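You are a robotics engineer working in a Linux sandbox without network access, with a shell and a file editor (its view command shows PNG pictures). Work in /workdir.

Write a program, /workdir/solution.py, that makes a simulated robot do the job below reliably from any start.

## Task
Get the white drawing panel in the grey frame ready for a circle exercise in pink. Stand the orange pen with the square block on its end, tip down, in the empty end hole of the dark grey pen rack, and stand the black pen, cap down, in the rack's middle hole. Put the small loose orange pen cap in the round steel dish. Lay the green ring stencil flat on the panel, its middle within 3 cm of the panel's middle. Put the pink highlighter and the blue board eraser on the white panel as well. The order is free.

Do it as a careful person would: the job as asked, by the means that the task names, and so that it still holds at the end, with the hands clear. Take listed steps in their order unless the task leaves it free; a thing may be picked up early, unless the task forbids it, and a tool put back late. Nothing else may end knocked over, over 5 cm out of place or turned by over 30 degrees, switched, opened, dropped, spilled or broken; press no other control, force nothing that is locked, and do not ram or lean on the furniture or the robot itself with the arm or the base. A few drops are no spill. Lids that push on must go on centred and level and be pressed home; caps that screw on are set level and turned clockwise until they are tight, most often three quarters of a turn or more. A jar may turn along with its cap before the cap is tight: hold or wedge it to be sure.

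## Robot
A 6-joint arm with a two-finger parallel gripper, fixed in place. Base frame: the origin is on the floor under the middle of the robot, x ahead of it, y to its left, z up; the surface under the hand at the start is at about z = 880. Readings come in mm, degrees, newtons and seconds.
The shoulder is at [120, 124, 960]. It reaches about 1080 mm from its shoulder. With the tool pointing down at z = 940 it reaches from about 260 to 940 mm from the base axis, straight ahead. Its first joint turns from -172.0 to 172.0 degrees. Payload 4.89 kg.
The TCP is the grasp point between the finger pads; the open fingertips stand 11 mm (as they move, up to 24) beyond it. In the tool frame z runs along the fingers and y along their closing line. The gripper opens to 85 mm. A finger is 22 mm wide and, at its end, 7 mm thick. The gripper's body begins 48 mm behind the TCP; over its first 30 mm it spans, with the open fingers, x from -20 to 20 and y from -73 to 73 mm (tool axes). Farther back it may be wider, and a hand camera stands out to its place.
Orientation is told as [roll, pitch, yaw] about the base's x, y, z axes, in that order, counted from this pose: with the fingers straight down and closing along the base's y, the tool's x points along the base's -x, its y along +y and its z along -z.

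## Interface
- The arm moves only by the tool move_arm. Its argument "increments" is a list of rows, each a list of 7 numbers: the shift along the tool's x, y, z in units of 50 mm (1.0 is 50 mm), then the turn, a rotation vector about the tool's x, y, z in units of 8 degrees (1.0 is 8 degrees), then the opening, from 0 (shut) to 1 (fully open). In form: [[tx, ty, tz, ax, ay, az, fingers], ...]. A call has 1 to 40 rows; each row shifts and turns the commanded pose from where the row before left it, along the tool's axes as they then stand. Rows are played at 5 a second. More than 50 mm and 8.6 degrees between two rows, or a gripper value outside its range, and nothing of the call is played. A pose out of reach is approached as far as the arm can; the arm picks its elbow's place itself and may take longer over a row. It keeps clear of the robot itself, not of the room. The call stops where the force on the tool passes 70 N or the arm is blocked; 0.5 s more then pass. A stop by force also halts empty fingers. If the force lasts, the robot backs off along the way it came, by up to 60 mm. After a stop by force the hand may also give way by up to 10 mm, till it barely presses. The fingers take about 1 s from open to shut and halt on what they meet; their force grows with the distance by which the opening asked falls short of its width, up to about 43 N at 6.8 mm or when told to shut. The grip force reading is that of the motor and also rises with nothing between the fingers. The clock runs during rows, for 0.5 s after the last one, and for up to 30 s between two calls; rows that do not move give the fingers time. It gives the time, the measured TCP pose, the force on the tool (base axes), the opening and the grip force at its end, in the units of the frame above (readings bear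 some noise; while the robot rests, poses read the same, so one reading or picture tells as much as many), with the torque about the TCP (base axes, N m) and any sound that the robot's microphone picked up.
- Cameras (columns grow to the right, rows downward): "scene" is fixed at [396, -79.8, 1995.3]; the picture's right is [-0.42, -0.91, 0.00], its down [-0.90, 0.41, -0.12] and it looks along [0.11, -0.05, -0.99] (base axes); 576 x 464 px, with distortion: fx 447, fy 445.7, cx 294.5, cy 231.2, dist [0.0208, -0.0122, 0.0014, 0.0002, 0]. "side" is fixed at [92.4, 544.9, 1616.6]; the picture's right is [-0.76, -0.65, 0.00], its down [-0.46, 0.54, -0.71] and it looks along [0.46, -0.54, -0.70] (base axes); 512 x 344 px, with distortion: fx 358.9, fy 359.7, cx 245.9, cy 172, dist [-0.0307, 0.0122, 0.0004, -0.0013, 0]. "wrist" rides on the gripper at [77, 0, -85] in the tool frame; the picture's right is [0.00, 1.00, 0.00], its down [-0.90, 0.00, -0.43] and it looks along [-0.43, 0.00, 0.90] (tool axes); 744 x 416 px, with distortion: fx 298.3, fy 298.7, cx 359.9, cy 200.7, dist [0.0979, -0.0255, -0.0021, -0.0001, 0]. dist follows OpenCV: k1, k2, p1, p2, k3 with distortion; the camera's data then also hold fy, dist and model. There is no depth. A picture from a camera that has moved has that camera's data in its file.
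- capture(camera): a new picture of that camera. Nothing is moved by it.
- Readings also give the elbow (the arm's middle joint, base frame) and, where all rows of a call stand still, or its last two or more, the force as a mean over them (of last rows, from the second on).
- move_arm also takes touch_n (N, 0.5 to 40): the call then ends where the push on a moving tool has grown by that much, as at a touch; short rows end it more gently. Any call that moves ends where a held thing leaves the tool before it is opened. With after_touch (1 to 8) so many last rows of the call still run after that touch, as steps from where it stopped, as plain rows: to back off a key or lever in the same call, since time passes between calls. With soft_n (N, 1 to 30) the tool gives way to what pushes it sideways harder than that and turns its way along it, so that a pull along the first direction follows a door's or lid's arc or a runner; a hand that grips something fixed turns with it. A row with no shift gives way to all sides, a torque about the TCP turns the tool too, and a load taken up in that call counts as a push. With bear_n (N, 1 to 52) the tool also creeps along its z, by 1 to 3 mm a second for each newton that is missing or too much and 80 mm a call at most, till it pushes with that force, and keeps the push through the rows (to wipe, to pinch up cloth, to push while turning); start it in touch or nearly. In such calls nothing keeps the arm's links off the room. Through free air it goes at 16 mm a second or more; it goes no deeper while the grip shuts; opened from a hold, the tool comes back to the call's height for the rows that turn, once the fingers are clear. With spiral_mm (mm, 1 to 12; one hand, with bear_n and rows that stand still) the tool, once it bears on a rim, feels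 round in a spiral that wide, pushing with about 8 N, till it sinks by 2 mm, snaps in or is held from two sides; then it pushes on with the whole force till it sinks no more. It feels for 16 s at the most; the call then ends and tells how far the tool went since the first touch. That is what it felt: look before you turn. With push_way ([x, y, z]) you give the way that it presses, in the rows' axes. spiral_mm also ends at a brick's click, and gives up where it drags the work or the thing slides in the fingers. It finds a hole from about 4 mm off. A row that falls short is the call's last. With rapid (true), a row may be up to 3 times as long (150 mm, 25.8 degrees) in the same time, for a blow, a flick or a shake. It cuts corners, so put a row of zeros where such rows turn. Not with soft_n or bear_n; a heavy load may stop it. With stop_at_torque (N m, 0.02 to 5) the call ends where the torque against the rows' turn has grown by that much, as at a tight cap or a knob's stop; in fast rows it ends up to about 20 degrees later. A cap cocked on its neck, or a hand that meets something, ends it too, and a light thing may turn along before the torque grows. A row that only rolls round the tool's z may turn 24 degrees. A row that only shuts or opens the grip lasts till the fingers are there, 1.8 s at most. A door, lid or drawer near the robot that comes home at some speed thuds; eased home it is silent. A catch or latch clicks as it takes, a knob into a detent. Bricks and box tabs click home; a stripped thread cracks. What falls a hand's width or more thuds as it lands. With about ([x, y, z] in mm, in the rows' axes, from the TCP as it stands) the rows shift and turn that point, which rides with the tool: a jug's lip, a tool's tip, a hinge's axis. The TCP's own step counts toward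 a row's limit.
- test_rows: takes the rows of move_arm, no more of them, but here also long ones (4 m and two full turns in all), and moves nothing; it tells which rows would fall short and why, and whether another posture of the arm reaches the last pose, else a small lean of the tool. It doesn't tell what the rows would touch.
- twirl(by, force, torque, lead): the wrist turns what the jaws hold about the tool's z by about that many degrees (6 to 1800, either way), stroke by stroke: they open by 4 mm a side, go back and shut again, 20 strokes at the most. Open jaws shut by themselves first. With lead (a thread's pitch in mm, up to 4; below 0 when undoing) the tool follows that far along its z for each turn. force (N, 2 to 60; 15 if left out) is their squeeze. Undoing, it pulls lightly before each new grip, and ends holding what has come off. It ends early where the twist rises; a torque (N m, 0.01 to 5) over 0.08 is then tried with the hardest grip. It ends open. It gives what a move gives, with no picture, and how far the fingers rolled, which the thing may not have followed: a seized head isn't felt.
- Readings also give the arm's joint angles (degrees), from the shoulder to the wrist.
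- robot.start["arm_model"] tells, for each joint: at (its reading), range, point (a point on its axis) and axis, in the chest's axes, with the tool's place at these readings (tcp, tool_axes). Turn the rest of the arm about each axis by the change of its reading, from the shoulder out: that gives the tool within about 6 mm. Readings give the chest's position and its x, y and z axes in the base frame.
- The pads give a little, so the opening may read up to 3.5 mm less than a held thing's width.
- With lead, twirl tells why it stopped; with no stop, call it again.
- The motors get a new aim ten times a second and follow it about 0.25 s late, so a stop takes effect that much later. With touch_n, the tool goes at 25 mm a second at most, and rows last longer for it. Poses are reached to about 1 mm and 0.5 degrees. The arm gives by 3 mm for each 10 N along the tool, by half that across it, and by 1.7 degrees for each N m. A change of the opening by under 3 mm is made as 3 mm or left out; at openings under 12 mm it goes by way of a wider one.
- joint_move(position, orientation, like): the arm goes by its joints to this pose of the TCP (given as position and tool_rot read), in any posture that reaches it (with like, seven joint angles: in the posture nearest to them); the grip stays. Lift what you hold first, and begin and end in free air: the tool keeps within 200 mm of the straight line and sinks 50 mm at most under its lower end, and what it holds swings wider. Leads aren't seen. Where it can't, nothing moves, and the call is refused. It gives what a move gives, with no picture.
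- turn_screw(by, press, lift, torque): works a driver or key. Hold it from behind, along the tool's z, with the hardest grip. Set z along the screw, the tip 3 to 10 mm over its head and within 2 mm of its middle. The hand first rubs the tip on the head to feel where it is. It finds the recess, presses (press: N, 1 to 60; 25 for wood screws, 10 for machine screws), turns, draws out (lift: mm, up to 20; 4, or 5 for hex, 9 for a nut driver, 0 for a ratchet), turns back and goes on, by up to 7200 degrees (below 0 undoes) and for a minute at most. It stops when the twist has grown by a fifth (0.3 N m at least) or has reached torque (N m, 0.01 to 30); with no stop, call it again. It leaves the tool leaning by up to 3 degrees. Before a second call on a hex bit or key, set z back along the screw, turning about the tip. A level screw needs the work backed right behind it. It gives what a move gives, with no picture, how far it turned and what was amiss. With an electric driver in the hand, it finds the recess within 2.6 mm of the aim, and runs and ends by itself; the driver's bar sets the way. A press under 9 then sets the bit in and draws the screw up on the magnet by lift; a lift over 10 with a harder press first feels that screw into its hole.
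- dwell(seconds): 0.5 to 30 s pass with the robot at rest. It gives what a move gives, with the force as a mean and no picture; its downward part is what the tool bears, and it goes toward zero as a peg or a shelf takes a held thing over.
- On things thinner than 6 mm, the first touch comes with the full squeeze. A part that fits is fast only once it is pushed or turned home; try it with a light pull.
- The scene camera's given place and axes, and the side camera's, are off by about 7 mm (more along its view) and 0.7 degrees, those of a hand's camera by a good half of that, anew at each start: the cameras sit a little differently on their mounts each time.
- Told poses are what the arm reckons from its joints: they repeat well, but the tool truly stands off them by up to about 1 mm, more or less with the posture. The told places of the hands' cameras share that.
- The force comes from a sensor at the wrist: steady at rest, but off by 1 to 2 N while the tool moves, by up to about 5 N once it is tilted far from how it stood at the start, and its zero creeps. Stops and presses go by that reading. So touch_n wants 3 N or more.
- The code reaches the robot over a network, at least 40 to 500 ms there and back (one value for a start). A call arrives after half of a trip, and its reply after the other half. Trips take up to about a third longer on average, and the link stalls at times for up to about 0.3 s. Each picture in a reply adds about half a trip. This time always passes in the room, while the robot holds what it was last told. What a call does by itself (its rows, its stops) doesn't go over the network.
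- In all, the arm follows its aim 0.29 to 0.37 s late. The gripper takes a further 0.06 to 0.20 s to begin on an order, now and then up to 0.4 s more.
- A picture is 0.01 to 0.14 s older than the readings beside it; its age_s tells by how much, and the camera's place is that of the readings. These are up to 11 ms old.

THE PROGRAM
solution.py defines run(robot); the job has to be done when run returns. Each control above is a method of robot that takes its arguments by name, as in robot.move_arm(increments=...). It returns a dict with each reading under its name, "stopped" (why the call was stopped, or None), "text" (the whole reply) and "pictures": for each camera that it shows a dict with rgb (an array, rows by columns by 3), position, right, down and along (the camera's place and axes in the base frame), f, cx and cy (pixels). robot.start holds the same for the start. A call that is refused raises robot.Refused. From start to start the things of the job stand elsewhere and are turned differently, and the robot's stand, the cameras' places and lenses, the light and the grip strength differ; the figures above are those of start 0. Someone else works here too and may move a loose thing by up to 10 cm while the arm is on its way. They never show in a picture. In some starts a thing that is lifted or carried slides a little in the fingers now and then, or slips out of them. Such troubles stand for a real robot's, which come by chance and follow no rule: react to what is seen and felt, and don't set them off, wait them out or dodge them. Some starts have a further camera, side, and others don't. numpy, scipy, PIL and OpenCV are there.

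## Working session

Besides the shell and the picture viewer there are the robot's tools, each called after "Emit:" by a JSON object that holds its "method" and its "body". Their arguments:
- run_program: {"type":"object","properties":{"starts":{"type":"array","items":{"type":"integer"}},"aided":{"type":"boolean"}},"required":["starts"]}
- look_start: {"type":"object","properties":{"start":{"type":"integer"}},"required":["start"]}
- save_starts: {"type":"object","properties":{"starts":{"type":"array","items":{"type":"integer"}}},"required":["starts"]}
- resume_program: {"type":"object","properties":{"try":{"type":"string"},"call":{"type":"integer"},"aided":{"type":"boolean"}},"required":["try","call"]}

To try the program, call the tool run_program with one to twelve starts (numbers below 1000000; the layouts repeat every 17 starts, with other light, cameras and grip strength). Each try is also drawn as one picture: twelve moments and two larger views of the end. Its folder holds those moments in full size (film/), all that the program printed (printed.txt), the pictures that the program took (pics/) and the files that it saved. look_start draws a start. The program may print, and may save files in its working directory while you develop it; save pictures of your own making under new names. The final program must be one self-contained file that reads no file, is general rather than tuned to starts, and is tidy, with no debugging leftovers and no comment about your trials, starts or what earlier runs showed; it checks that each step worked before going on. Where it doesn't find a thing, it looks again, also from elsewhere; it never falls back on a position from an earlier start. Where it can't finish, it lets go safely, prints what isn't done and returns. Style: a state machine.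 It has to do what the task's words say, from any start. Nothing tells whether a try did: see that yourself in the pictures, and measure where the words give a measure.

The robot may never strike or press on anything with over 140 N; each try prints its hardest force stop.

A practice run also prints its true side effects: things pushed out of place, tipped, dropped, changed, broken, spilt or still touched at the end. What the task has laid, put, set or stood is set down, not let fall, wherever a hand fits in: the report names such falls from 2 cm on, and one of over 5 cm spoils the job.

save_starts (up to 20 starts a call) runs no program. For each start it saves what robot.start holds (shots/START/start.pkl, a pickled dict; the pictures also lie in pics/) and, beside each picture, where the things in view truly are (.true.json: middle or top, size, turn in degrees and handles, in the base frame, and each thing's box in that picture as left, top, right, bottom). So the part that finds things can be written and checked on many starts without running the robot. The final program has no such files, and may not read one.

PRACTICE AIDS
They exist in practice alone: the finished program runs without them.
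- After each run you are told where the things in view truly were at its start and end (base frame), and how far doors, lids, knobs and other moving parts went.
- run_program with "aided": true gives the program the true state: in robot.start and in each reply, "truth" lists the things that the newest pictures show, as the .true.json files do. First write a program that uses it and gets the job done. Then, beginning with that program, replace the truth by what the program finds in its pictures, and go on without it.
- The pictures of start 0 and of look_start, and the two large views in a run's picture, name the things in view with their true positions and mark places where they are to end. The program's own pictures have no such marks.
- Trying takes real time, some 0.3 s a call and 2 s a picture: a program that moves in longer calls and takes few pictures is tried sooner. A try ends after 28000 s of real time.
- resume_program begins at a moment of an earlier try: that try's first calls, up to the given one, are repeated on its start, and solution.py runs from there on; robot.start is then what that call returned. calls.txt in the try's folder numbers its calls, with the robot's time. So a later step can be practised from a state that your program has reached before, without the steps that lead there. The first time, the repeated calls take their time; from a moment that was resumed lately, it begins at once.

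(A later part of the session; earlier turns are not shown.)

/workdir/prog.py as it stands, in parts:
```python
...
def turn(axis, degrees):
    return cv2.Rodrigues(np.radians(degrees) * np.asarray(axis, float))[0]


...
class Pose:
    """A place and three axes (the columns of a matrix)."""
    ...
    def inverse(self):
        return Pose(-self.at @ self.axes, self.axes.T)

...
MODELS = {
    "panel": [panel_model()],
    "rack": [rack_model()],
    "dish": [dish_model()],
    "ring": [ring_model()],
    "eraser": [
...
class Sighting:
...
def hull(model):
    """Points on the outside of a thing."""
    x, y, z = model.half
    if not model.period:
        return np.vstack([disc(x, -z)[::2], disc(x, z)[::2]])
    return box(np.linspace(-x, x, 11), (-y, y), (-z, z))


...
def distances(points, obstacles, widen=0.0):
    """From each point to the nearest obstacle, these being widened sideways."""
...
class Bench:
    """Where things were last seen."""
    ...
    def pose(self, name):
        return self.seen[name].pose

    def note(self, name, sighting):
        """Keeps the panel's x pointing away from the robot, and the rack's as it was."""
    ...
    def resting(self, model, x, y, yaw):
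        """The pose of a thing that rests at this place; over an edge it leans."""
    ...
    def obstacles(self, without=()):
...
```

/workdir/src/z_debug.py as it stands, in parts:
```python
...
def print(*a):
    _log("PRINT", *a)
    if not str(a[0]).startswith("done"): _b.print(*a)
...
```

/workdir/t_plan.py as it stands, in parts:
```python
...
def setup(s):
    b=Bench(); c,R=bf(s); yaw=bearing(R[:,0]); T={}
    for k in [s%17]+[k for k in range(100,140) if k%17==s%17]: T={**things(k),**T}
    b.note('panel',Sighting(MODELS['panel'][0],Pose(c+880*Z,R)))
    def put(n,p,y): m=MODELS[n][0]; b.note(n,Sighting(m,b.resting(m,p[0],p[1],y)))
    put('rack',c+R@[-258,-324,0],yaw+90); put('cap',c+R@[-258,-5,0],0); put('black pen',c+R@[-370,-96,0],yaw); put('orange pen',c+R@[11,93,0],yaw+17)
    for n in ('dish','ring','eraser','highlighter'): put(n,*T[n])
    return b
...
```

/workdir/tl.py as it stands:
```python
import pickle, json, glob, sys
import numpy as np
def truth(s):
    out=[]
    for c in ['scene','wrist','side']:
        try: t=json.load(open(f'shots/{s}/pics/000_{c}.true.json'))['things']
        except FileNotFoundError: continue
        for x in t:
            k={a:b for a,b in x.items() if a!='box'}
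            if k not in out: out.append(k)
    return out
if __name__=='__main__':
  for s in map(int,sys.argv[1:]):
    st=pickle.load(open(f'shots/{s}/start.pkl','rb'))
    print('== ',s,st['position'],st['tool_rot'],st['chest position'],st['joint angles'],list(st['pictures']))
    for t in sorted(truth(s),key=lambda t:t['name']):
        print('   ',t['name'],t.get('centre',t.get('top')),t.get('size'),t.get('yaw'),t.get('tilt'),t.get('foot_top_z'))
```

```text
truly, parts that move: wavy front clamp lever turns from 0 (shut) to 90 (open) degrees: -0 at the start, -0 to -0 on the way, -0 at the end; wavy rear clamp lever turns from 0 (shut) to 90 (open) degrees: -0 at the start, -0 to -0 on the way, -0 at the end; spiral front clamp lever turns from 0 (shut) to 90 (open) degrees: -0 at the start, -0 to -0 on the way, -0 at the end; spiral rear clamp lever turns from 0 (shut) to 90 (open) degrees: -0 at the start, -0 to -0 on the way, -0 at the end; pen drawer slides from 0 (shut) to 400 (open) mm: 0 at the start, 0 to 0 on the way, 0 at the end; main switch turns from 0 (shut) to 90 (open) degrees: 90 at the start, 90 to 90 on the way, 90 at the end; wand switch slides from 0 (shut) to 8 (open) mm: 0 at the start, 0 to 0 on the way, 0 at the end; emergency stop slides from 0 (shut) to 8 (open) mm: 0 at the start, 0 to 0 on the way, 0 at the end
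highlighter, grasp: it is not in the fingers
done: put the orange pen cap in the dish
done: stand the black pen in the rack's middle hole
done: stand the orange pen in the rack's end hole
done: put the eraser on the panel
done: put the highlighter on the panel
done: lay the ring stencil in the middle of the panel

start 217: the program ran to its end; ended at 474 s after 174 calls; force stops 0; side effects: none; picture: runs/028_start217/film.png
truly, at the start (base frame, mm): pen middle [690.0, -454.0, 894.0], turned 62.0 degrees; pen rack first hole top [265.0, -499.0, 886.0], turned -135.0 degrees; worn pen middle [290.0, -321.0, 886.0], turned -135.0 degrees; pen cap middle [431.0, -333.0, 893.0], turned -135.0 degrees; steel parts dish middle [513.0, -139.0, 901.0], turned 106.0 degrees; circle stencil middle [125.0, -717.0, 881.0], turned -67.0 degrees; white drawing panel top [617.0, -512.0, 885.0], turned -135.0 degrees; highlighter middle [441.0, -703.0, 888.0], turned 128.0 degrees; board eraser middle [375.0, -790.0, 894.0], turned -11.0 degrees; wavy contour stand middle [718.0, -299.0, 1019.0], turned -180.0 degrees; wavy front clamp lever middle [676.0, -300.0, 894.0], turned to -0.0 degrees (shut 0.0, open 90.0); wavy rear clamp lever middle [747.0, -300.0, 894.0], turned to -0.0 degrees (shut 0.0, open 90.0); spiral contour stand middle [824.0, -334.0, 1029.0], turned -180.0 degrees; spiral front clamp lever middle [782.0, -336.0, 894.0], turned to -0.0 degrees (shut 0.0, open 90.0); pen cap middle [245.0, -277.0, 885.0], turned -135.0 degrees; drawing frame middle [619.0, -512.0, 883.0], turned -135.0 degrees
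truly, at the end (base frame, mm): pen middle [268.0, -499.0, 954.0], turned 30.0 degrees; pen rack first hole top [265.0, -499.0, 886.0], turned -135.0 degrees; worn pen middle [205.0, -559.0, 961.0], turned 62.0 degrees; pen cap middle [510.0, -139.0, 907.0], turned -107.0 degrees; steel parts dish middle [513.0, -139.0, 901.0], turned 106.0 degrees; circle stencil middle [617.0, -513.0, 886.0], turned -37.0 degrees; white drawing panel top [617.0, -512.0, 885.0], turned -135.0 degrees; highlighter middle [557.0, -580.0, 893.0], turned 135.0 degrees; board eraser middle [675.0, -458.0, 899.0], turned -45.0 degrees; wavy contour stand middle [718.0, -299.0, 1019.0], turned -180.0 degrees; wavy front clamp lever middle [676.0, -300.0, 894.0], turned to -0.0 degrees (shut 0.0, open 90.0)
truly, parts that move: wavy front clamp lever turns from 0 (shut) to 90 (open) degrees: -0 at the start, -0 to -0 on the way, -0 at the end; wavy rear clamp lever turns from 0 (shut) to 90 (open) degrees: -0 at the start, -0 to -0 on the way, -0 at the end; spiral front clamp lever turns from 0 (shut) to 90 (open) degrees: -0 at the start, -0 to -0 on the way, -0 at the end; pen drawer slides from 0 (shut) to 400 (open) mm: 0 at the start, 0 to 0 on the way, 0 at the end; main switch turns from 0 (shut) to 90 (open) degrees: 90 at the start, 90 to 90 on the way, 90 at the end; light knob turns from 0 (shut) to 90 (open) degrees: 90 at the start, 90 to 90 on the way, 90 at the end; spiral rear clamp lever turns from 0 (shut) to 90 (open) degrees: -0 at the start, -0 to -0 on the way, -0 at the end; wand switch slides from 0 (shut) to 8 (open) mm: 0 at the start, 0 to 0 on the way, 0 at the end
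cap, carry: stopped in row 18: the held thing left the tool; the commanded pose is now the measured one
done: put the orange pen cap in the dish
done: stand the black pen in the rack's middle hole
done: stand the orange pen in the rack's end hole
done: put the eraser on the panel
done: put the highlighter on the panel
done: lay the ring stencil in the middle of the panel

start 218: the program ran to its end; ended at 558 s after 225 calls; force stops 0; side effects: none; picture: runs/028_start218/film.png
truly, at the start (base frame, mm): pen middle [761.0, -454.0, 894.0], turned 62.0 degrees; worn pen middle [360.0, -321.0, 886.0], turned -135.0 degrees; pen cap middle [502.0, -333.0, 893.0], turned -135.0 degrees; steel parts dish middle [505.0, -158.0, 901.0], turned 161.0 degrees; circle stencil middle [-13.0, -641.0, 881.0], turned 95.0 degrees; white drawing panel top [687.0, -512.0, 885.0], turned -135.0 degrees; highlighter middle [375.0, -633.0, 888.0], turned -141.0 degrees; board eraser middle [502.0, -793.0, 894.0], turned -138.0 degrees; pen middle [305.0, -529.0, 961.0], turned -131.0 degrees; pen cap middle [316.0, -277.0, 885.0], turned -135.0 degrees; pen middle [246.0, -588.0, 961.0], turned -133.0 degrees; pen rack middle [276.0, -559.0, 914.0], turned -135.0 degrees; pen middle [216.0, -618.0, 961.0], turned -138.0 degrees
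truly, at the end (base frame, mm): pen middle [337.0, -502.0, 954.0], turned 45.0 degrees; worn pen middle [274.0, -559.0, 961.0], turned -117.0 degrees; pen cap middle [503.0, -160.0, 907.0], turned -120.0 degrees; steel parts dish middle [505.0, -158.0, 901.0], turned 161.0 degrees; circle stencil middle [689.0, -512.0, 886.0], turned 147.0 degrees; white drawing panel top [688.0, -512.0, 885.0], turned -135.0 degrees; highlighter middle [621.0, -573.0, 893.0], turned -45.0 degrees; board eraser middle [755.0, -451.0, 899.0], turned -45.0 degrees
truly, parts that move: main switch turns from 0 (shut) to 90 (open) degrees: 90 at the start, 90 to 90 on the way, 90 at the end; wavy front clamp lever turns from 0 (shut) to 90 (open) degrees: -0 at the start, -0 to -0 on the way, -0 at the end; light knob turns from 0 (shut) to 90 (open) degrees: 90 at the start, 90 to 90 on the way, 90 at the end; wavy rear clamp lever turns from 0 (shut) to 90 (open) degrees: -0 at the start, -0 to -0 on the way, -0 at the end; spiral front clamp lever turns from 0 (shut) to 90 (open) degrees: -0 at the start, -0 to -0 on the way, -0 at the end; reset button slides from 0 (shut) to 4 (open) mm: -0 at the start, -0 to -0 on the way, -0 at the end; pen drawer slides from 0 (shut) to 400 (open) mm: 0 at the start, 0 to 0 on the way, 0 at the end; spiral rear clamp lever turns from 0 (shut) to 90 (open) degrees: -0 at the start, -0 to -0 on the way, -0 at the end
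ring, carry: stopped in row 6: the held thing left the tool; the commanded pose is now the measured one
ring, carry: stopped in row 6: the held thing left the tool; the commanded pose is now the measured one
ring, carry: stopped in row 7: the held thing left the tool; the commanded pose is now the measured one
ring, carry: stopped in row 12: the held thing left the tool; the commanded pose is now the measured one
done: put the orange pen cap in the dish
done: stand the black pen in the rack's middle hole
done: stand the orange pen in the rack's end hole
done: put the eraser on the panel
done: put the highlighter on the panel
done: lay the ring stencil in the middle of the panel

start 219: the program ran to its end; ended at 469 s after 172 calls; force stops 0; side effects: none; picture: runs/028_start219/film.png
truly, at the start (base frame, mm): pen middle [759.0, 117.0, 894.0], turned 107.0 degrees; pen rack first hole top [490.0, -216.0, 886.0], turned -90.0 degrees; worn pen middle [382.0, -72.0, 886.0], turned -90.0 degrees; pen rack third hole top [490.0, -300.0, 886.0], turned -90.0 degrees; pen cap middle [490.0, 19.0, 893.0], turned -90.0 degrees; steel parts dish middle [370.0, 292.0, 901.0], turned -61.0 degrees; circle stencil middle [340.0, -621.0, 881.0], turned 52.0 degrees; white drawing panel top [748.0, 24.0, 885.0], turned -90.0 degrees; highlighter middle [745.0, -384.0, 888.0], turned 93.0 degrees; board eraser middle [646.0, -435.0, 894.0], turned -54.0 degrees; pen middle [490.0, -258.0, 961.0], turned -86.0 degrees; pen middle [490.0, -342.0, 961.0], turned -88.0 degrees; pen rack middle [490.0, -300.0, 914.0], turned -90.0 degrees; pen middle [490.0, -384.0, 961.0], turned -93.0 degrees; white drawing panel middle [748.0, 17.0, 884.0], turned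 -90.0 degrees; drawing frame middle [750.0, 25.0, 883.0], turned -90.0 degrees
truly, at the end (base frame, mm): pen middle [487.0, -217.0, 954.0], turned 90.0 degrees; pen rack first hole top [490.0, -216.0, 886.0], turned -90.0 degrees; worn pen middle [490.0, -300.0, 961.0], turned -71.0 degrees; pen cap middle [368.0, 291.0, 907.0], turned -45.0 degrees; steel parts dish middle [370.0, 292.0, 901.0], turned -61.0 degrees; circle stencil middle [753.0, 22.0, 886.0], turned 124.0 degrees; white drawing panel top [748.0, 24.0, 885.0], turned -90.0 degrees; highlighter middle [754.0, -66.0, 893.0], turned -180.0 degrees; board eraser middle [750.0, 103.0, 899.0], turned 0.0 degrees; pen middle [490.0, -258.0, 961.0], turned -86.0 degrees; white drawing panel middle [748.0, 17.0, 884.0], turned -90.0 degrees; drawing frame middle [750.0, 25.0, 883.0], turned -90.0 degrees; wavy front clamp lever middle [641.0, 215.0, 894.0], turned to -0.0 degrees (shut 0.0, open 90.0); wavy contour stand middle [669.0, 246.0, 1019.0], turned -135.0 degrees; pen middle [490.0, -342.0, 961.0], turned -88.0 degrees; pen rack middle [490.0, -300.0, 914.0], turned -90.0 degrees
truly, parts that move: wavy front clamp lever turns from 0 (shut) to 90 (open) degrees: -0 at the start, -0 to -0 on the way, -0 at the end; wavy rear clamp lever turns from 0 (shut) to 90 (open) degrees: -0 at the start, -0 to -0 on the way, -0 at the end; spiral front clamp lever turns from 0 (shut) to 90 (open) degrees: -0 at the start, -0 to -0 on the way, -0 at the end; pen drawer slides from 0 (shut) to 400 (open) mm: 0 at the start, 0 to 0 on the way, 0 at the end; main switch turns from 0 (shut) to 90 (open) degrees: 90 at the start, 90 to 90 on the way, 90 at the end; spiral rear clamp lever turns from 0 (shut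) to 90 (open) degrees: -0 at the start, -0 to -0 on the way, -0 at the end; emergency stop slides from 0 (shut) to 8 (open) mm: 0 at the start, 0 to 0 on the way, 0 at the end; light knob turns from 0 (shut) to 90 (open) degrees: 90 at the start, 90 to 90 on the way, 90 at the end
ring, carry: stopped in row 10: the held thing left the tool; the commanded pose is now the measured one
done: put the orange pen cap in the dish
done: stand the black pen in the rack's middle hole
done: stand the orange pen in the rack's end hole
done: put the eraser on the panel
done: put the highlighter on the panel
done: lay the ring stencil in the middle of the panel

start 220: the program ran to its end; ended at 423 s after 158 calls; force stops 0; side effects: none; picture: runs/028_start220/film.png
truly, at the start (base frame, mm): pen middle [759.0, 167.0, 894.0], turned 107.0 degrees; pen rack first hole top [490.0, -166.0, 886.0], turned -90.0 degrees; worn pen middle [382.0, -22.0, 886.0], turned -90.0 degrees; pen cap middle [490.0, 69.0, 893.0], turned -90.0 degrees; steel parts dish middle [371.0, 341.0, 901.0], turned 166.0 degrees; circle stencil middle [394.0, -523.0, 881.0], turned -57.0 degrees; white drawing panel top [748.0, 74.0, 885.0], turned -90.0 degrees; highlighter middle [763.0, -132.0, 888.0], turned -180.0 degrees; board eraser middle [857.0, -372.0, 894.0], turned 100.0 degrees; wavy contour stand middle [669.0, 296.0, 1019.0], turned -135.0 degrees; wavy front clamp lever middle [641.0, 265.0, 894.0], turned to -0.0 degrees (shut 0.0, open 90.0); white drawing panel middle [748.0, 67.0, 884.0], turned -90.0 degrees; drawing frame middle [750.0, 75.0, 883.0], turned -90.0 degrees; wavy rear clamp lever middle [691.0, 315.0, 894.0], turned to -0.0 degrees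 (shut 0.0, open 90.0); spiral contour stand middle [769.0, 346.0, 1029.0], turned -135.0 degrees; spiral front clamp lever middle [741.0, 315.0, 894.0], turned to -0.0 degrees (shut 0.0, open 90.0)
truly, at the end (base frame, mm): pen middle [493.0, -168.0, 954.0], turned 91.0 degrees; pen rack first hole top [490.0, -166.0, 886.0], turned -90.0 degrees; worn pen middle [490.0, -250.0, 961.0], turned -70.0 degrees; pen cap middle [370.0, 339.0, 907.0], turned -75.0 degrees; steel parts dish middle [371.0, 341.0, 901.0], turned 166.0 degrees; circle stencil middle [753.0, 72.0, 886.0], turned 3.0 degrees; white drawing panel top [748.0, 74.0, 885.0], turned -90.0 degrees; highlighter middle [756.0, -17.0, 893.0], turned 180.0 degrees; board eraser middle [754.0, 164.0, 899.0], turned 180.0 degrees; pen middle [490.0, -208.0, 961.0], turned -86.0 degrees; pen middle [490.0, -292.0, 961.0], turned -88.0 degrees; pen rack middle [490.0, -250.0, 914.0], turned -90.0 degrees; white drawing panel middle [748.0, 67.0, 884.0], turned -90.0 degrees; drawing frame middle [750.0, 75.0, 883.0], turned -90.0 degrees; pen cap middle [490.0, -251.0, 899.0], turned -70.0 degrees; pen middle [490.0, -334.0, 961.0], turned -93.0 degrees
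truly, parts that move: wavy front clamp lever turns from 0 (shut) to 90 (open) degrees: -0 at the start, -0 to -0 on the way, -0 at the end; wavy rear clamp lever turns from 0 (shut) to 90 (open) degrees: -0 at the start, -0 to -0 on the way, -0 at the end; spiral front clamp lever turns from 0 (shut) to 90 (open) degrees: -0 at the start, -0 to -0 on the way, -0 at the end; main switch turns from 0 (shut) to 90 (open) degrees: 90 at the start, 90 to 90 on the way, 90 at the end; light knob turns from 0 (shut) to 90 (open) degrees: 90 at the start, 90 to 90 on the way, 90 at the end; reset button slides from 0 (shut) to 4 (open) mm: -0 at the start, -0 to -0 on the way, -0 at the end; pen drawer slides from 0 (shut) to 400 (open) mm: 0 at the start, 0 to 0 on the way, 0 at the end; spiral rear clamp lever turns from 0 (shut) to 90 (open) degrees: -0 at the start, -0 to -0 on the way, -0 at the end
done: put the orange pen cap in the dish
done: stand the black pen in the rack's middle hole
done: stand the orange pen in the rack's end hole
done: put the eraser on the panel
done: put the highlighter on the panel
done: lay the ring stencil in the middle of the panel

start 1003: the program ran to its end; ended at 416 s after 158 calls; force stops 0; side effects: none; picture: runs/028_start1003/film.png
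truly, at the start (base frame, mm): pen middle [809.0, 167.0, 894.0], turned 107.0 degrees; pen rack first hole top [540.0, -166.0, 886.0], turned -90.0 degrees; worn pen middle [432.0, -22.0, 886.0], turned -90.0 degrees; pen cap middle [540.0, 69.0, 893.0], turned -90.0 degrees; steel parts dish middle [440.0, 237.0, 901.0], turned -44.0 degrees; circle stencil middle [397.0, -478.0, 881.0], turned 43.0 degrees; white drawing panel top [798.0, 74.0, 885.0], turned -90.0 degrees; highlighter middle [857.0, -358.0, 888.0], turned 56.0 degrees; board eraser middle [674.0, -170.0, 894.0], turned 165.0 degrees; pen middle [540.0, -208.0, 961.0], turned -86.0 degrees; pen middle [540.0, -292.0, 961.0], turned -88.0 degrees; pen middle [540.0, -334.0, 961.0], turned -93.0 degrees; pen rack middle [540.0, -250.0, 914.0], turned -90.0 degrees; pen cap middle [369.0, -23.0, 885.0], turned -90.0 degrees
truly, at the end (base frame, mm): pen middle [537.0, -164.0, 954.0], turned 89.0 degrees; pen rack first hole top [540.0, -166.0, 886.0], turned -90.0 degrees; worn pen middle [540.0, -250.0, 961.0], turned -68.0 degrees; pen cap middle [440.0, 235.0, 907.0], turned -90.0 degrees; steel parts dish middle [440.0, 237.0, 901.0], turned -44.0 degrees; circle stencil middle [802.0, 73.0, 886.0], turned 103.0 degrees; white drawing panel top [798.0, 74.0, 885.0], turned -90.0 degrees; highlighter middle [792.0, -16.0, 893.0], turned -1.0 degrees; board eraser middle [800.0, 164.0, 899.0], turned -180.0 degrees; pen middle [540.0, -208.0, 961.0], turned -86.0 degrees; pen middle [540.0, -292.0, 961.0], turned -88.0 degrees; pen rack middle [540.0, -250.0, 914.0], turned -90.0 degrees; pen cap middle [541.0, -251.0, 899.0], turned -68.0 degrees; pen middle [540.0, -334.0, 961.0], turned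 -93.0 degrees; white drawing panel middle [798.0, 67.0, 884.0], turned -90.0 degrees; drawing frame middle [800.0, 75.0, 883.0], turned -90.0 degrees
truly, parts that move: wavy front clamp lever turns from 0 (shut) to 90 (open) degrees: -0 at the start, -0 to -0 on the way, -0 at the end; wavy rear clamp lever turns from 0 (shut) to 90 (open) degrees: -0 at the start, -0 to -0 on the way, -0 at the end; spiral front clamp lever turns from 0 (shut) to 90 (open) degrees: -0 at the start, -0 to -0 on the way, -0 at the end; pen drawer slides from 0 (shut) to 400 (open) mm: 0 at the start, 0 to 0 on the way, 0 at the end; spiral rear clamp lever turns from 0 (shut) to 90 (open) degrees: -0 at the start, -0 to -0 on the way, -0 at the end; wand switch slides from 0 (shut) to 8 (open) mm: 0 at the start, 0 to 0 on the way, 0 at the end; emergency stop slides from 0 (shut) to 8 (open) mm: 0 at the start, 0 to 0 on the way, 0 at the end; reset button slides from 0 (shut) to 4 (open) mm: -0 at the start, -0 to -0 on the way, -0 at the end
done: put the orange pen cap in the dish
done: stand the black pen in the rack's middle hole
done: stand the orange pen in the rack's end hole
done: put the eraser on the panel
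done: put the highlighter on the panel
done: lay the ring stencil in the middle of the panel

start 1006: the program ran to its end; ended at 480 s after 158 calls; force stops 0; side effects: none; picture: runs/028_start1006/film.png
truly, at the start (base frame, mm): pen middle [759.0, 167.0, 894.0], turned 107.0 degrees; pen rack first hole top [490.0, -166.0, 886.0], turned -90.0 degrees; worn pen middle [382.0, -22.0, 886.0], turned -90.0 degrees; pen cap middle [490.0, 69.0, 893.0], turned -90.0 degrees; steel parts dish middle [465.0, 423.0, 901.0], turned -31.0 degrees; circle stencil middle [395.0, -512.0, 881.0], turned -57.0 degrees; white drawing panel top [748.0, 74.0, 885.0], turned -90.0 degrees; highlighter middle [660.0, -239.0, 888.0], turned 177.0 degrees; board eraser middle [822.0, -196.0, 894.0], turned -47.0 degrees; pen middle [490.0, -208.0, 961.0], turned -86.0 degrees; pen middle [490.0, -292.0, 961.0], turned -88.0 degrees; white drawing panel middle [748.0, 68.0, 884.0], turned -90.0 degrees; pen rack middle [490.0, -250.0, 914.0], turned -90.0 degrees; drawing frame middle [750.0, 75.0, 883.0], turned -90.0 degrees; pen middle [490.0, -334.0, 961.0], turned -93.0 degrees; pen cap middle [319.0, -23.0, 885.0], turned -90.0 degrees
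truly, at the end (base frame, mm): pen middle [492.0, -163.0, 954.0], turned 90.0 degrees; pen rack first hole top [490.0, -166.0, 886.0], turned -90.0 degrees; worn pen middle [490.0, -250.0, 961.0], turned -70.0 degrees; pen cap middle [464.0, 424.0, 907.0], turned -74.0 degrees; steel parts dish middle [465.0, 423.0, 901.0], turned -31.0 degrees; circle stencil middle [748.0, 76.0, 886.0], turned 3.0 degrees; white drawing panel top [748.0, 74.0, 885.0], turned -90.0 degrees; highlighter middle [753.0, -15.0, 893.0], turned -180.0 degrees; board eraser middle [750.0, 165.0, 899.0], turned 0.0 degrees; pen middle [490.0, -208.0, 961.0], turned -86.0 degrees; pen middle [490.0, -292.0, 961.0], turned -88.0 degrees; pen rack middle [490.0, -250.0, 914.0], turned -90.0 degrees; white drawing panel middle [748.0, 68.0, 884.0], turned -90.0 degrees; drawing frame middle [750.0, 75.0, 883.0], turned -90.0 degrees; pen cap middle [490.0, -250.0, 899.0], turned -70.0 degrees; pen middle [490.0, -334.0, 961.0], turned -93.0 degrees
truly, parts that move: wavy front clamp lever turns from 0 (shut) to 90 (open) degrees: -0 at the start, -0 to -0 on the way, -0 at the end; main switch turns from 0 (shut) to 90 (open) degrees: 90 at the start, 90 to 90 on the way, 90 at the end; light knob turns from 0 (shut) to 90 (open) degrees: 90 at the start, 90 to 90 on the way, 90 at the end; wavy rear clamp lever turns from 0 (shut) to 90 (open) degrees: -0 at the start, -0 to -0 on the way, -0 at the end; spiral front clamp lever turns from 0 (shut) to 90 (open) degrees: -0 at the start, -0 to -0 on the way, -0 at the end; pen drawer slides from 0 (shut) to 400 (open) mm: 0 at the start, 0 to 0 on the way, 0 at the end; spiral rear clamp lever turns from 0 (shut) to 90 (open) degrees: -0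 at the start, -0 to -0 on the way, -0 at the end; emergency stop slides from 0 (shut) to 8 (open) mm: 0 at the start, 0 to 0 on the way, 0 at the end
done: put the orange pen cap in the dish
done: stand the black pen in the rack's middle hole
done: stand the orange pen in the rack's end hole
done: put the eraser on the panel
done: put the highlighter on the panel
done: lay the ring stencil in the middle of the panel

start 1010: the program ran to its end; ended at 439 s after 160 calls; force stops 0; side effects: none; picture: runs/028_start1010/film.png
truly, at the start (base frame, mm): pen middle [655.0, -419.0, 894.0], turned 62.0 degrees; pen rack first hole top [229.0, -464.0, 886.0], turned -135.0 degrees; worn pen middle [254.0, -285.0, 886.0], turned -135.0 degrees; pen cap middle [396.0, -297.0, 893.0], turned -135.0 degrees; steel parts dish middle [358.0, -167.0, 901.0], turned -118.0 degrees; circle stencil middle [28.0, -608.0, 881.0], turned -136.0 degrees; white drawing panel top [581.0, -476.0, 885.0], turned -135.0 degrees; highlighter middle [304.0, -790.0, 888.0], turned -155.0 degrees; board eraser middle [273.0, -607.0, 894.0], turned 23.0 degrees; pen middle [199.0, -494.0, 961.0], turned -131.0 degrees; pen middle [140.0, -553.0, 961.0], turned -133.0 degrees; pen rack middle [170.0, -523.0, 914.0], turned -135.0 degrees; pen middle [110.0, -583.0, 961.0], turned -138.0 degrees; pen cap middle [210.0, -242.0, 885.0], turned -135.0 degrees; white drawing panel middle [577.0, -481.0, 884.0], turned -135.0 degrees; drawing frame middle [583.0, -477.0, 883.0], turned -135.0 degrees
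truly, at the end (base frame, mm): pen middle [230.0, -461.0, 954.0], turned 16.0 degrees; pen rack first hole top [229.0, -464.0, 886.0], turned -135.0 degrees; worn pen middle [168.0, -522.0, 961.0], turned 61.0 degrees; pen cap middle [357.0, -169.0, 907.0], turned -120.0 degrees; steel parts dish middle [358.0, -167.0, 901.0], turned -118.0 degrees; circle stencil middle [585.0, -477.0, 886.0], turned -95.0 degrees; white drawing panel top [582.0, -476.0, 885.0], turned -135.0 degrees; highlighter middle [515.0, -539.0, 893.0], turned -45.0 degrees; board eraser middle [638.0, -423.0, 899.0], turned 135.0 degrees; wavy contour stand middle [682.0, -263.0, 1019.0], turned -180.0 degrees; wavy front clamp lever middle [641.0, -265.0, 894.0], turned to -0.0 degrees (shut 0.0, open 90.0); wavy rear clamp lever middle [711.0, -265.0, 894.0], turned to -0.0 degrees (shut 0.0, open 90.0); spiral contour stand middle [788.0, -299.0, 1029.0], turned -180.0 degrees
truly, parts that move: wavy front clamp lever turns from 0 (shut) to 90 (open) degrees: -0 at the start, -0 to -0 on the way, -0 at the end; main switch turns from 0 (shut) to 90 (open) degrees: 90 at the start, 90 to 90 on the way, 90 at the end; wavy rear clamp lever turns from 0 (shut) to 90 (open) degrees: -0 at the start, -0 to -0 on the way, -0 at the end; spiral front clamp lever turns from 0 (shut) to 90 (open) degrees: -0 at the start, -0 to -0 on the way, -0 at the end; light knob turns from 0 (shut) to 90 (open) degrees: 90 at the start, 90 to 90 on the way, 90 at the end; pen drawer slides from 0 (shut) to 400 (open) mm: 0 at the start, 0 to 0 on the way, 0 at the end; spiral rear clamp lever turns from 0 (shut) to 90 (open) degrees: -0 at the start, -0 to -0 on the way, -0 at the end; wand switch slides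 from 0 (shut) to 8 (open) mm: 0 at the start, 0 to 0 on the way, 0 at the end
ring, set_down: stopped in row 4: the held thing left the tool; the commanded pose is now the measured one
done: put the orange pen cap in the dish
done: stand the black pen in the rack's middle hole
done: stand the orange pen in the rack's end hole
done: put the eraser on the panel
done: put the highlighter on the panel
done: lay the ring stencil in the middle of the panel

start 1014: the program ran to its end; ended at 462 s after 159 calls; force stops 0; side effects: none; picture: runs/028_start1014/film.png
truly, at the start (base frame, mm): pen middle [809.0, 217.0, 894.0], turned 107.0 degrees; pen rack first hole top [540.0, -116.0, 886.0], turned -90.0 degrees; worn pen middle [432.0, 28.0, 886.0], turned -90.0 degrees; pen rack third hole top [540.0, -200.0, 886.0], turned -90.0 degrees; pen cap middle [540.0, 119.0, 893.0], turned -90.0 degrees; steel parts dish middle [500.0, 366.0, 901.0], turned -57.0 degrees; circle stencil middle [477.0, -601.0, 881.0], turned -70.0 degrees; white drawing panel top [798.0, 124.0, 885.0], turned -90.0 degrees; highlighter middle [700.0, -247.0, 888.0], turned -149.0 degrees; board eraser middle [917.0, -334.0, 894.0], turned 107.0 degrees; pen middle [540.0, -242.0, 961.0], turned -88.0 degrees; pen middle [540.0, -284.0, 961.0], turned -93.0 degrees; pen middle [540.0, -158.0, 961.0], turned -86.0 degrees; pen rack middle [540.0, -200.0, 914.0], turned -90.0 degrees
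truly, at the end (base frame, mm): pen middle [538.0, -114.0, 954.0], turned 91.0 degrees; pen rack first hole top [540.0, -116.0, 886.0], turned -90.0 degrees; worn pen middle [540.0, -199.0, 961.0], turned -70.0 degrees; pen cap middle [496.0, 363.0, 907.0], turned -90.0 degrees; steel parts dish middle [500.0, 366.0, 901.0], turned -57.0 degrees; circle stencil middle [800.0, 125.0, 886.0], turned -9.0 degrees; white drawing panel top [798.0, 124.0, 885.0], turned -90.0 degrees; highlighter middle [804.0, 34.0, 893.0], turned -180.0 degrees; board eraser middle [799.0, 204.0, 899.0], turned -180.0 degrees; pen middle [540.0, -158.0, 961.0], turned -86.0 degrees; pen middle [540.0, -242.0, 961.0], turned -88.0 degrees; pen rack middle [540.0, -200.0, 914.0], turned -90.0 degrees; pen cap middle [540.0, -200.0, 899.0], turned -70.0 degrees; pen middle [540.0, -284.0, 961.0], turned -93.0 degrees; white drawing panel middle [798.0, 117.0, 884.0], turned -90.0 degrees; drawing frame middle [800.0, 125.0, 883.0], turned -90.0 degrees
truly, parts that move: wavy front clamp lever turns from 0 (shut) to 90 (open) degrees: -0 at the start, -0 to -0 on the way, -0 at the end; main switch turns from 0 (shut) to 90 (open) degrees: 90 at the start, 90 to 90 on the way, 90 at the end; wavy rear clamp lever turns from 0 (shut) to 90 (open) degrees: -0 at the start, -0 to -0 on the way, -0 at the end; spiral front clamp lever turns from 0 (shut) to 90 (open) degrees: -0 at the start, -0 to -0 on the way, -0 at the end; pen drawer slides from 0 (shut) to 400 (open) mm: 0 at the start, 0 to 0 on the way, 0 at the end; spiral rear clamp lever turns from 0 (shut) to 90 (open) degrees: -0 at the start, -0 to -0 on the way, -0 at the end; wand switch slides from 0 (shut) to 8 (open) mm: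 0 at the start, 0 to 0 on the way, 0 at the end; emergency stop slides from 0 (shut) to 8 (open) mm: 0 at the start, 0 to 0 on the way, 0 at the end
done: put the orange pen cap in the dish
done: stand the black pen in the rack's middle hole
done: stand the orange pen in the rack's end hole
done: put the eraser on the panel
done: put the highlighter on the panel
done: lay the ring stencil in the middle of the panel
```

```bash
cd /workdir; cat t_mc.py; cat t_plan.py
```

```text
from t_plan import *
import collections
rng=np.random.default_rng(int(sys.argv[1])); N=int(sys.argv[2]); names=sys.argv[3].split(',')
stat=collections.Counter(); tmax=0
for it in range(N):
    s=int(rng.integers(17)); b=setup(s); st=pickle.load(open(f'shots/{s}/start.pkl','rb'))
    class R: start=st
    tool=Arm(R).tool; P=Planner(b,tool.inverse()@View(st['pictures']['wrist']).told); pl=b.pose('panel')
    n=names[it%len(names)]; mv='dish' if n=='dish' else n; n='cap' if n=='dish' else n
    for k in TASKS:
        if k==n: break
        b.seen[k].pose=min(P.goals(k,b.seen[k].model),key=lambda g:g[1])[0]
    m=b.seen[mv].model; p=b.pose(mv)
    for _ in range(200):
        d=turn(Z,rng.uniform(0,360))@X*rng.uniform(30,100); q=b.resting(m,*(p.at+d)[:2],p.yaw+rng.uniform(-40,40))
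        pts=q(hull(m))
        if b.covers(pts,5).all() and distances(pts*(1,1,0)+(0,0,889),b.obstacles([mv])).min()>12: break
    else: continue
    b.seen[mv].pose=q
    t0=time.time(); res='ok'
    tool=Pose(SHOULDER+(480,0,230),leaning(0))
    for stage in range(2):
        vp=None
        for v in itertools.islice(P.viewpoints(b.pose(n).at,320,25,0),4):
            if P.travel(tool,v): vp=v; break
        if not vp: res='noview'; break
        r=P.transfer(n,vp)
        if not r: res='noplan'; break
        g,d=r
        if not P.travel(vp,g.hover): res='notravel'; break
        if not d.low: res='high'
        b.seen[n].pose=d.goal
        if b.in_place(n): break
        if res=='ok': res='staged'
    else: res='endless'
    stat[mv,res]+=1; tmax=max(tmax,time.time()-t0)
    if res not in('ok','staged'): print(s,mv,res,pl.inverse()(q.at),round(wrap(q.yaw-pl.yaw)),'base',q.at[:2],round(time.time()-t0,1),flush=True)
print(sorted(stat.items()),round(tmax,1))
import pickle,sys,time,numpy as np
from prog import *
from vis import things,load,bench as bf
from tl import truth
np.set_printoptions(precision=0,suppress=True,linewidth=200)
def setup(s):
    b=Bench(); c,R=bf(s); yaw=bearing(R[:,0]); T={}
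    for k in [s%17]+[k for k in range(100,140) if k%17==s%17]: T={**things(k),**T}
    b.note('panel',Sighting(MODELS['panel'][0],Pose(c+880*Z,R)))
    def put(n,p,y): m=MODELS[n][0]; b.note(n,Sighting(m,b.resting(m,p[0],p[1],y)))
    put('rack',c+R@[-258,-324,0],yaw+90); put('cap',c+R@[-258,-5,0],0); put('black pen',c+R@[-370,-96,0],yaw); put('orange pen',c+R@[11,93,0],yaw+17)
    for n in ('dish','ring','eraser','highlighter'): put(n,*T[n])
    return b
if __name__=='__main__':
  for s in map(int,sys.argv[1:]):
    b=setup(s); st=pickle.load(open(f'shots/{s}/start.pkl','rb'))
    class R: start=st
    tool=Arm(R).tool; P=Planner(b,tool.inverse()@View(st['pictures']['wrist']).told)
    print('==',s); tool=Pose(SHOULDER+(480,0,230),leaning(0))
    for n in ['cap','black pen','orange pen','orange pen','eraser','highlighter','ring']:
        t0=time.time()
        vp=next(P.viewpoints(b.pose(n).at,320,25,0),None); w=vp and P.travel(tool,vp)
        if not w: print('  no view',n,vp); continue
        r=P.transfer(n,vp)
        if not r: print('  ',n,'NO PLAN',round(time.time()-t0,1)); continue
        g,d=r
        w2=P.travel(vp,g.hover)
        at,ax=d.way; lows=np.array([Pose(a,x)(g.held(hull(b.seen[n].model)))[:,2].min() for a,x in zip(at,ax)])-880
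        e=Rotation.from_matrix(g.tool.axes@TOOL_DOWN).as_euler('yxz',degrees=True); end=d.goal@g.held.inverse()
        print(f'   {n:12s} rows {len(w[0])}/{w2 and len(w2[0])}/{len(at)} lean {e} gap {g.gap} off {g.held.at[0]:.0f} h {np.median(lows):.0f}/{lows.max():.0f} goal {b.pose("panel").inverse()(d.goal.at)} yaw {wrap(bearing(end.axes[:,1])-90-b.pose("panel").yaw):.0f} t={time.time()-t0:.1f}')
        b.seen[n].pose=d.goal; tool=end@Pose(-WITHDRAWAL*Z,np.eye(3))
```

```bash
cd /workdir; export OMP_NUM_THREADS=1 OPENBLAS_NUM_THREADS=1; (timeout 560 python t_mc.py 11 120 "black pen,orange pen" > o1.txt & timeout 560 python t_mc.py 12 180 "cap,dish,eraser,highlighter,ring" > o2.txt; wait); cat o1.txt o2.txt
```

```text
10 orange pen noplan [ 29. 185.   9.] 3 base [777. 259.] 11.9
9 orange pen noplan [ 50. 184.   9.] -3 base [ 817. -452.] 18.1
6 black pen high [-319. -148.    6.] 13 base [ 287. -462.] 2.1
6 black pen high [-350. -136.    6.] 30 base [ 274. -432.] 2.9
6 black pen high [-347. -142.    6.] 0 base [ 271. -438.] 2.8
14 black pen high [-313. -152.    6.] -3 base [ 359. -398.] 9.0
6 black pen high [-325.  -26.    6.] 35 base [ 369. -371.] 6.4
14 black pen high [-369.  -63.    6.] -16 base [ 382. -296.] 3.5
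11 eraser noplan [ 191. -513.   14.] 67 base [ 989. -389.] 0.7
[(('cap', 'ok'), 36), (('dish', 'ok'), 36), (('eraser', 'noplan'), 1), (('eraser', 'ok'), 35), (('highlighter', 'ok'), 36), (('ring', 'ok'), 34), (('ring', 'staged'), 2)] 3.2
```

```bash
cd /workdir; export OMP_NUM_THREADS=1 OPENBLAS_NUM_THREADS=1; python - <<'E'
from t_plan import *
for s in range(17):
    b=setup(s); p=b.pose('panel'); inv=p.inverse()
    print(s,'robot in panel frame',inv((0,0,880))[:2],round(-p.yaw),{n:inv(b.pose(n).at)[:2].round().tolist() for n in ('dish','ring','eraser','highlighter')})
E
```

```text
0 robot in panel frame [-798.  -74.] 0 {'dish': [-358.0, 163.0], 'ring': [-401.0, -552.0], 'eraser': [-124.0, -244.0], 'highlighter': [59.0, -432.0]}
1 robot in panel frame [-798.  -24.] 0 {'dish': [-243.0, 175.0], 'ring': [-294.0, -686.0], 'eraser': [138.0, -267.0], 'highlighter': [-62.0, -276.0]}
2 robot in panel frame [-848.  -74.] 0 {'dish': [-357.0, 177.0], 'ring': [-304.0, -704.0], 'eraser': [27.0, -392.0], 'highlighter': [11.0, -234.0]}
3 robot in panel frame [-748.  -74.] 0 {'dish': [-283.0, 349.0], 'ring': [-353.0, -586.0], 'eraser': [74.0, -270.0], 'highlighter': [-88.0, -313.0]}
4 robot in panel frame [-798.  -74.] 0 {'dish': [-281.0, 243.0], 'ring': [-307.0, -647.0], 'eraser': [-28.0, -395.0], 'highlighter': [15.0, -283.0]}
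5 robot in panel frame [-798.  -74.] 0 {'dish': [-298.0, 272.0], 'ring': [-395.0, -720.0], 'eraser': [101.0, -366.0], 'highlighter': [-113.0, -301.0]}
6 robot in panel frame [-849.  -24.] 45 {'dish': [-231.0, 320.0], 'ring': [-274.0, -518.0], 'eraser': [-117.0, -423.0], 'highlighter': [18.0, -292.0]}
7 robot in panel frame [-747.  -74.] 45 {'dish': [-376.0, 61.0], 'ring': [-298.0, -484.0], 'eraser': [-125.0, -310.0], 'highlighter': [26.0, -418.0]}
8 robot in panel frame [-798.  -74.] 0 {'dish': [-245.0, 315.0], 'ring': [-280.0, -690.0], 'eraser': [163.0, -411.0], 'highlighter': [-88.0, -201.0]}
9 robot in panel frame [-848.  -74.] 45 {'dish': [-295.0, 271.0], 'ring': [-305.0, -496.0], 'eraser': [70.0, -269.0], 'highlighter': [-49.0, -437.0]}
10 robot in panel frame [-748.  -74.] 0 {'dish': [-275.0, 172.0], 'ring': [-255.0, -673.0], 'eraser': [72.0, -372.0], 'highlighter': [26.0, -206.0]}
11 robot in panel frame [-798. -124.] 0 {'dish': [-298.0, 242.0], 'ring': [-321.0, -725.0], 'eraser': [119.0, -458.0], 'highlighter': [-98.0, -371.0]}
12 robot in panel frame [-798.  -24.] 0 {'dish': [-386.0, 228.0], 'ring': [-355.0, -509.0], 'eraser': [85.0, -335.0], 'highlighter': [-95.0, -396.0]}
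13 robot in panel frame [-798.  -74.] 45 {'dish': [-337.0, 190.0], 'ring': [-203.0, -493.0], 'eraser': [25.0, -368.0], 'highlighter': [11.0, -260.0]}
14 robot in panel frame [-848. -124.] 45 {'dish': [-379.0, 122.0], 'ring': [-404.0, -586.0], 'eraser': [68.0, -330.0], 'highlighter': [-134.0, -305.0]}
15 robot in panel frame [-748.  -24.] 0 {'dish': [-378.0, 268.0], 'ring': [-408.0, -645.0], 'eraser': [-102.0, -459.0], 'highlighter': [-3.0, -408.0]}
16 robot in panel frame [-748.  -74.] 0 {'dish': [-377.0, 267.0], 'ring': [-354.0, -597.0], 'eraser': [109.0, -446.0], 'highlighter': [15.0, -206.0]}
```

```bash
cd /workdir; export OMP_NUM_THREADS=1 OPENBLAS_NUM_THREADS=1; cat > t_new.py <<'E'
"""zero-fault mock on made-up layouts: python t_new.py seed count headings"""
import sys,numpy as np,t_plan
seed,count,heads=int(sys.argv[1]),int(sys.argv[2]),[float(h) for h in sys.argv[3].split(',')]
case=sys.argv[4:5]
from prog import *
cnt=[int(case[0]) if case else 0]
def setup(n):
    rng=np.random.default_rng([seed,cnt[0]]); cnt[0]+=1
    st=np.array([rng.choice([-748,-798,-848]),rng.choice([-24,-74,-124]),0.]); h=rng.choice(heads)
    R=turn(Z,-h); c=-R@st; yaw=-h; b=Bench()
    b.note('panel',Sighting(MODELS['panel'][0],Pose(c+880*Z,R)))
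    def put(n,p,y): m=MODELS[n][0]; b.note(n,Sighting(m,b.resting(m,p[0],p[1],y)))
    put('rack',c+R@[-258,-324,0],yaw+90); put('cap',c+R@[-258,-5,0],0); put('black pen',c+R@[-370,-96,0],yaw); put('orange pen',c+R@[11,93,0],yaw+17)
    d={}
    for n,(xs,ys) in dict(dish=((-395,-220),(50,360)),ring=((-415,-195),(-735,-475)),eraser=((-140,170),(-465,-195)),highlighter=((-140,170),(-465,-195))).items():
        while 1:
            l=np.array([rng.uniform(*xs),rng.uniform(*ys),0]); y=rng.uniform(0,360); put(n,c+R@l,yaw+y)
            pts=b.pose(n)(hull(MODELS[n][0]))
            if distances(pts*(1,1,0)+(0,0,889),b.obstacles([n])).min()>22: break
        d[n]=(*l[:2].round().tolist(),round(y))
    print('  stand',st[:2],h,d)
    return b
t_plan.setup=setup
sys.argv=['mock.py','solution',str(seed),str(count),'0.0']+case
exec(open('mock.py').read())
E
(timeout 570 python t_new.py 1 22 0,45,45 > o1.txt 2>&1 & timeout 570 python t_new.py 2 16 -45,0,45 > o2.txt 2>&1; wait); cat o1.txt o2.txt | paste - - | awk -F'\t' '{split($1,a,"{"); if ($2 ~ /setbacks 0 unplaced \[\]/) print a[1], $2; else print $1, $2}' | cut -c1-260
```

```text
  stand [-798.  -74.] 45.0  0 8 calls 159 setbacks 0 unplaced [] said 0  o=85 z=1190 28s
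  stand [-798.  -24.] 45.0  1 8 calls 190 setbacks 0 unplaced [] said 0  o=85 z=1190 30s
  stand [-798.  -74.] 45.0  2 10 calls 190 setbacks 0 unplaced [] said 0  o=85 z=1190 35s
  stand [-798.  -24.] 45.0  3 7 calls 182 setbacks 0 unplaced [] said 0  o=85 z=1190 33s
  stand [-798.  -74.] 45.0  4 10 calls 190 setbacks 0 unplaced [] said 0  o=85 z=1190 28s
  stand [-848.  -74.] 45.0  5 14 calls 170 setbacks 0 unplaced [] said 0  o=85 z=1190 29s
  stand [-848.  -24.] 45.0  6 12 calls 168 setbacks 0 unplaced [] said 0  o=85 z=1190 27s
  stand [-848.  -74.] 45.0  7 13 calls 159 setbacks 0 unplaced [] said 0  o=85 z=1190 28s
  stand [-748.  -74.] 45.0  8 0 calls 160 setbacks 0 unplaced [] said 0  o=85 z=1190 28s
  stand [-748. -124.] 45.0  9 4 calls 160 setbacks 0 unplaced [] said 0  o=85 z=1190 30s
  stand [-748. -124.] 0.0  10 3 calls 159 setbacks 0 unplaced [] said 0  o=85 z=1190 24s
  stand [-848.  -24.] 45.0  11 15 calls 158 setbacks 0 unplaced [] said 0  o=85 z=1190 24s
  stand [-848. -124.] 45.0  12 14 calls 158 setbacks 0 unplaced [] said 0  o=85 z=1190 25s
  stand [-748. -124.] 0.0  13 4 calls 171 setbacks 0 unplaced [] said 0  o=85 z=1190 23s
  stand [-848.  -74.] 45.0 {'dish': (-307.0, 302.0, 229), 'ring': (-323.0, -548.0, 96), 'eraser': (-107.0, -231.0, 352), 'highlighter': (164.0, -434.0, 150)} 14 14 calls 145 setbacks 2 unplaced ['highlighter'] said 1  o=85 z=1190 26s
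  stand [-748. -124.] 0.0  15 4 calls 159 setbacks 0 unplaced [] said 0  o=85 z=1190 25s
  stand [-798.  -24.] 45.0  16 10 calls 159 setbacks 0 unplaced [] said 0  o=85 z=1190 32s
  stand [-848. -124.] 45.0  17 12 calls 158 setbacks 0 unplaced [] said 0  o=85 z=1190 25s
  stand [-798.  -24.] 45.0  18 7 calls 160 setbacks 0 unplaced [] said 0  o=85 z=1190 25s
  stand [-748.  -74.] 0.0  19 2 calls 159 setbacks 0 unplaced [] said 0  o=85 z=1190 23s
  stand [-848.  -24.] -45.0 {'dish': (-268.0, 108.0, 20), 'ring': (-355.0, -564.0, 202), 'eraser': (-93.0, -348.0, 241), 'highlighter': (72.0, -359.0, 67)} 0 14 calls 33 setbacks 5 unplaced ['cap', 'black pen', 'orange pen', 'eraser', 'highlighter', 'ring'] sa
  stand [-748. -124.] -45.0  1 5 calls 178 setbacks 0 unplaced [] said 0  o=85 z=1190 31s
  stand [-798. -124.] -45.0  2 8 calls 177 setbacks 0 unplaced [] said 0  o=85 z=1190 28s
  stand [-848.  -74.] -45.0  3 16 calls 170 setbacks 0 unplaced [] said 0  o=85 z=1190 26s
  stand [-848.  -74.] 0.0  4 14 calls 163 setbacks 0 unplaced [] said 0  o=85 z=1190 30s
  stand [-848. -124.] -45.0  5 12 calls 175 setbacks 0 unplaced [] said 0  o=85 z=1190 25s
  stand [-748. -124.] 45.0  6 3 calls 171 setbacks 0 unplaced [] said 0  o=85 z=1190 30s
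  stand [-798.  -24.] 45.0  7 11 calls 169 setbacks 0 unplaced [] said 0  o=85 z=1190 25s
  stand [-798.  -24.] 45.0 {'dish': (-361.0, 336.0, 142), 'ring': (-285.0, -609.0, 326), 'eraser': (165.0, -355.0, 66), 'highlighter': (-127.0, -313.0, 82)} 8 8 calls 146 setbacks 2 unplaced ['eraser'] said 1  o=85 z=1190 24s
  stand [-848.  -74.] 45.0  9 16 calls 158 setbacks 0 unplaced [] said 0  o=85 z=1190 27s
  stand [-848. -124.] 0.0  10 13 calls 163 setbacks 0 unplaced [] said 0  o=85 z=1190 30s
  stand [-798.  -24.] 0.0  11 9 calls 157 setbacks 0 unplaced [] said 0  o=85 z=1190 21s
  stand [-798. -124.] 0.0  12 9 calls 164 setbacks 0 unplaced [] said 0  o=85 z=1190 28s
  stand [-848. -124.] 45.0  13 13 calls 159 setbacks 0 unplaced [] said 0  o=85 z=1190 26s
  stand [-848.  -24.] -45.0 {'dish': (-272.0, 338.0, 315), 'ring': (-294.0, -582.0, 110), 'eraser': (99.0, -330.0, 5), 'highlighter': (-130.0, -435.0, 259)} 14 14 calls 33 setbacks 5 unplaced ['cap', 'black pen', 'orange pen', 'eraser', 'highlighter', 'ring'] 
  stand [-848.  -24.] 45.0  15 15 calls 168 setbacks 0 unplaced [] said 0  o=85 z=1190 24s
```

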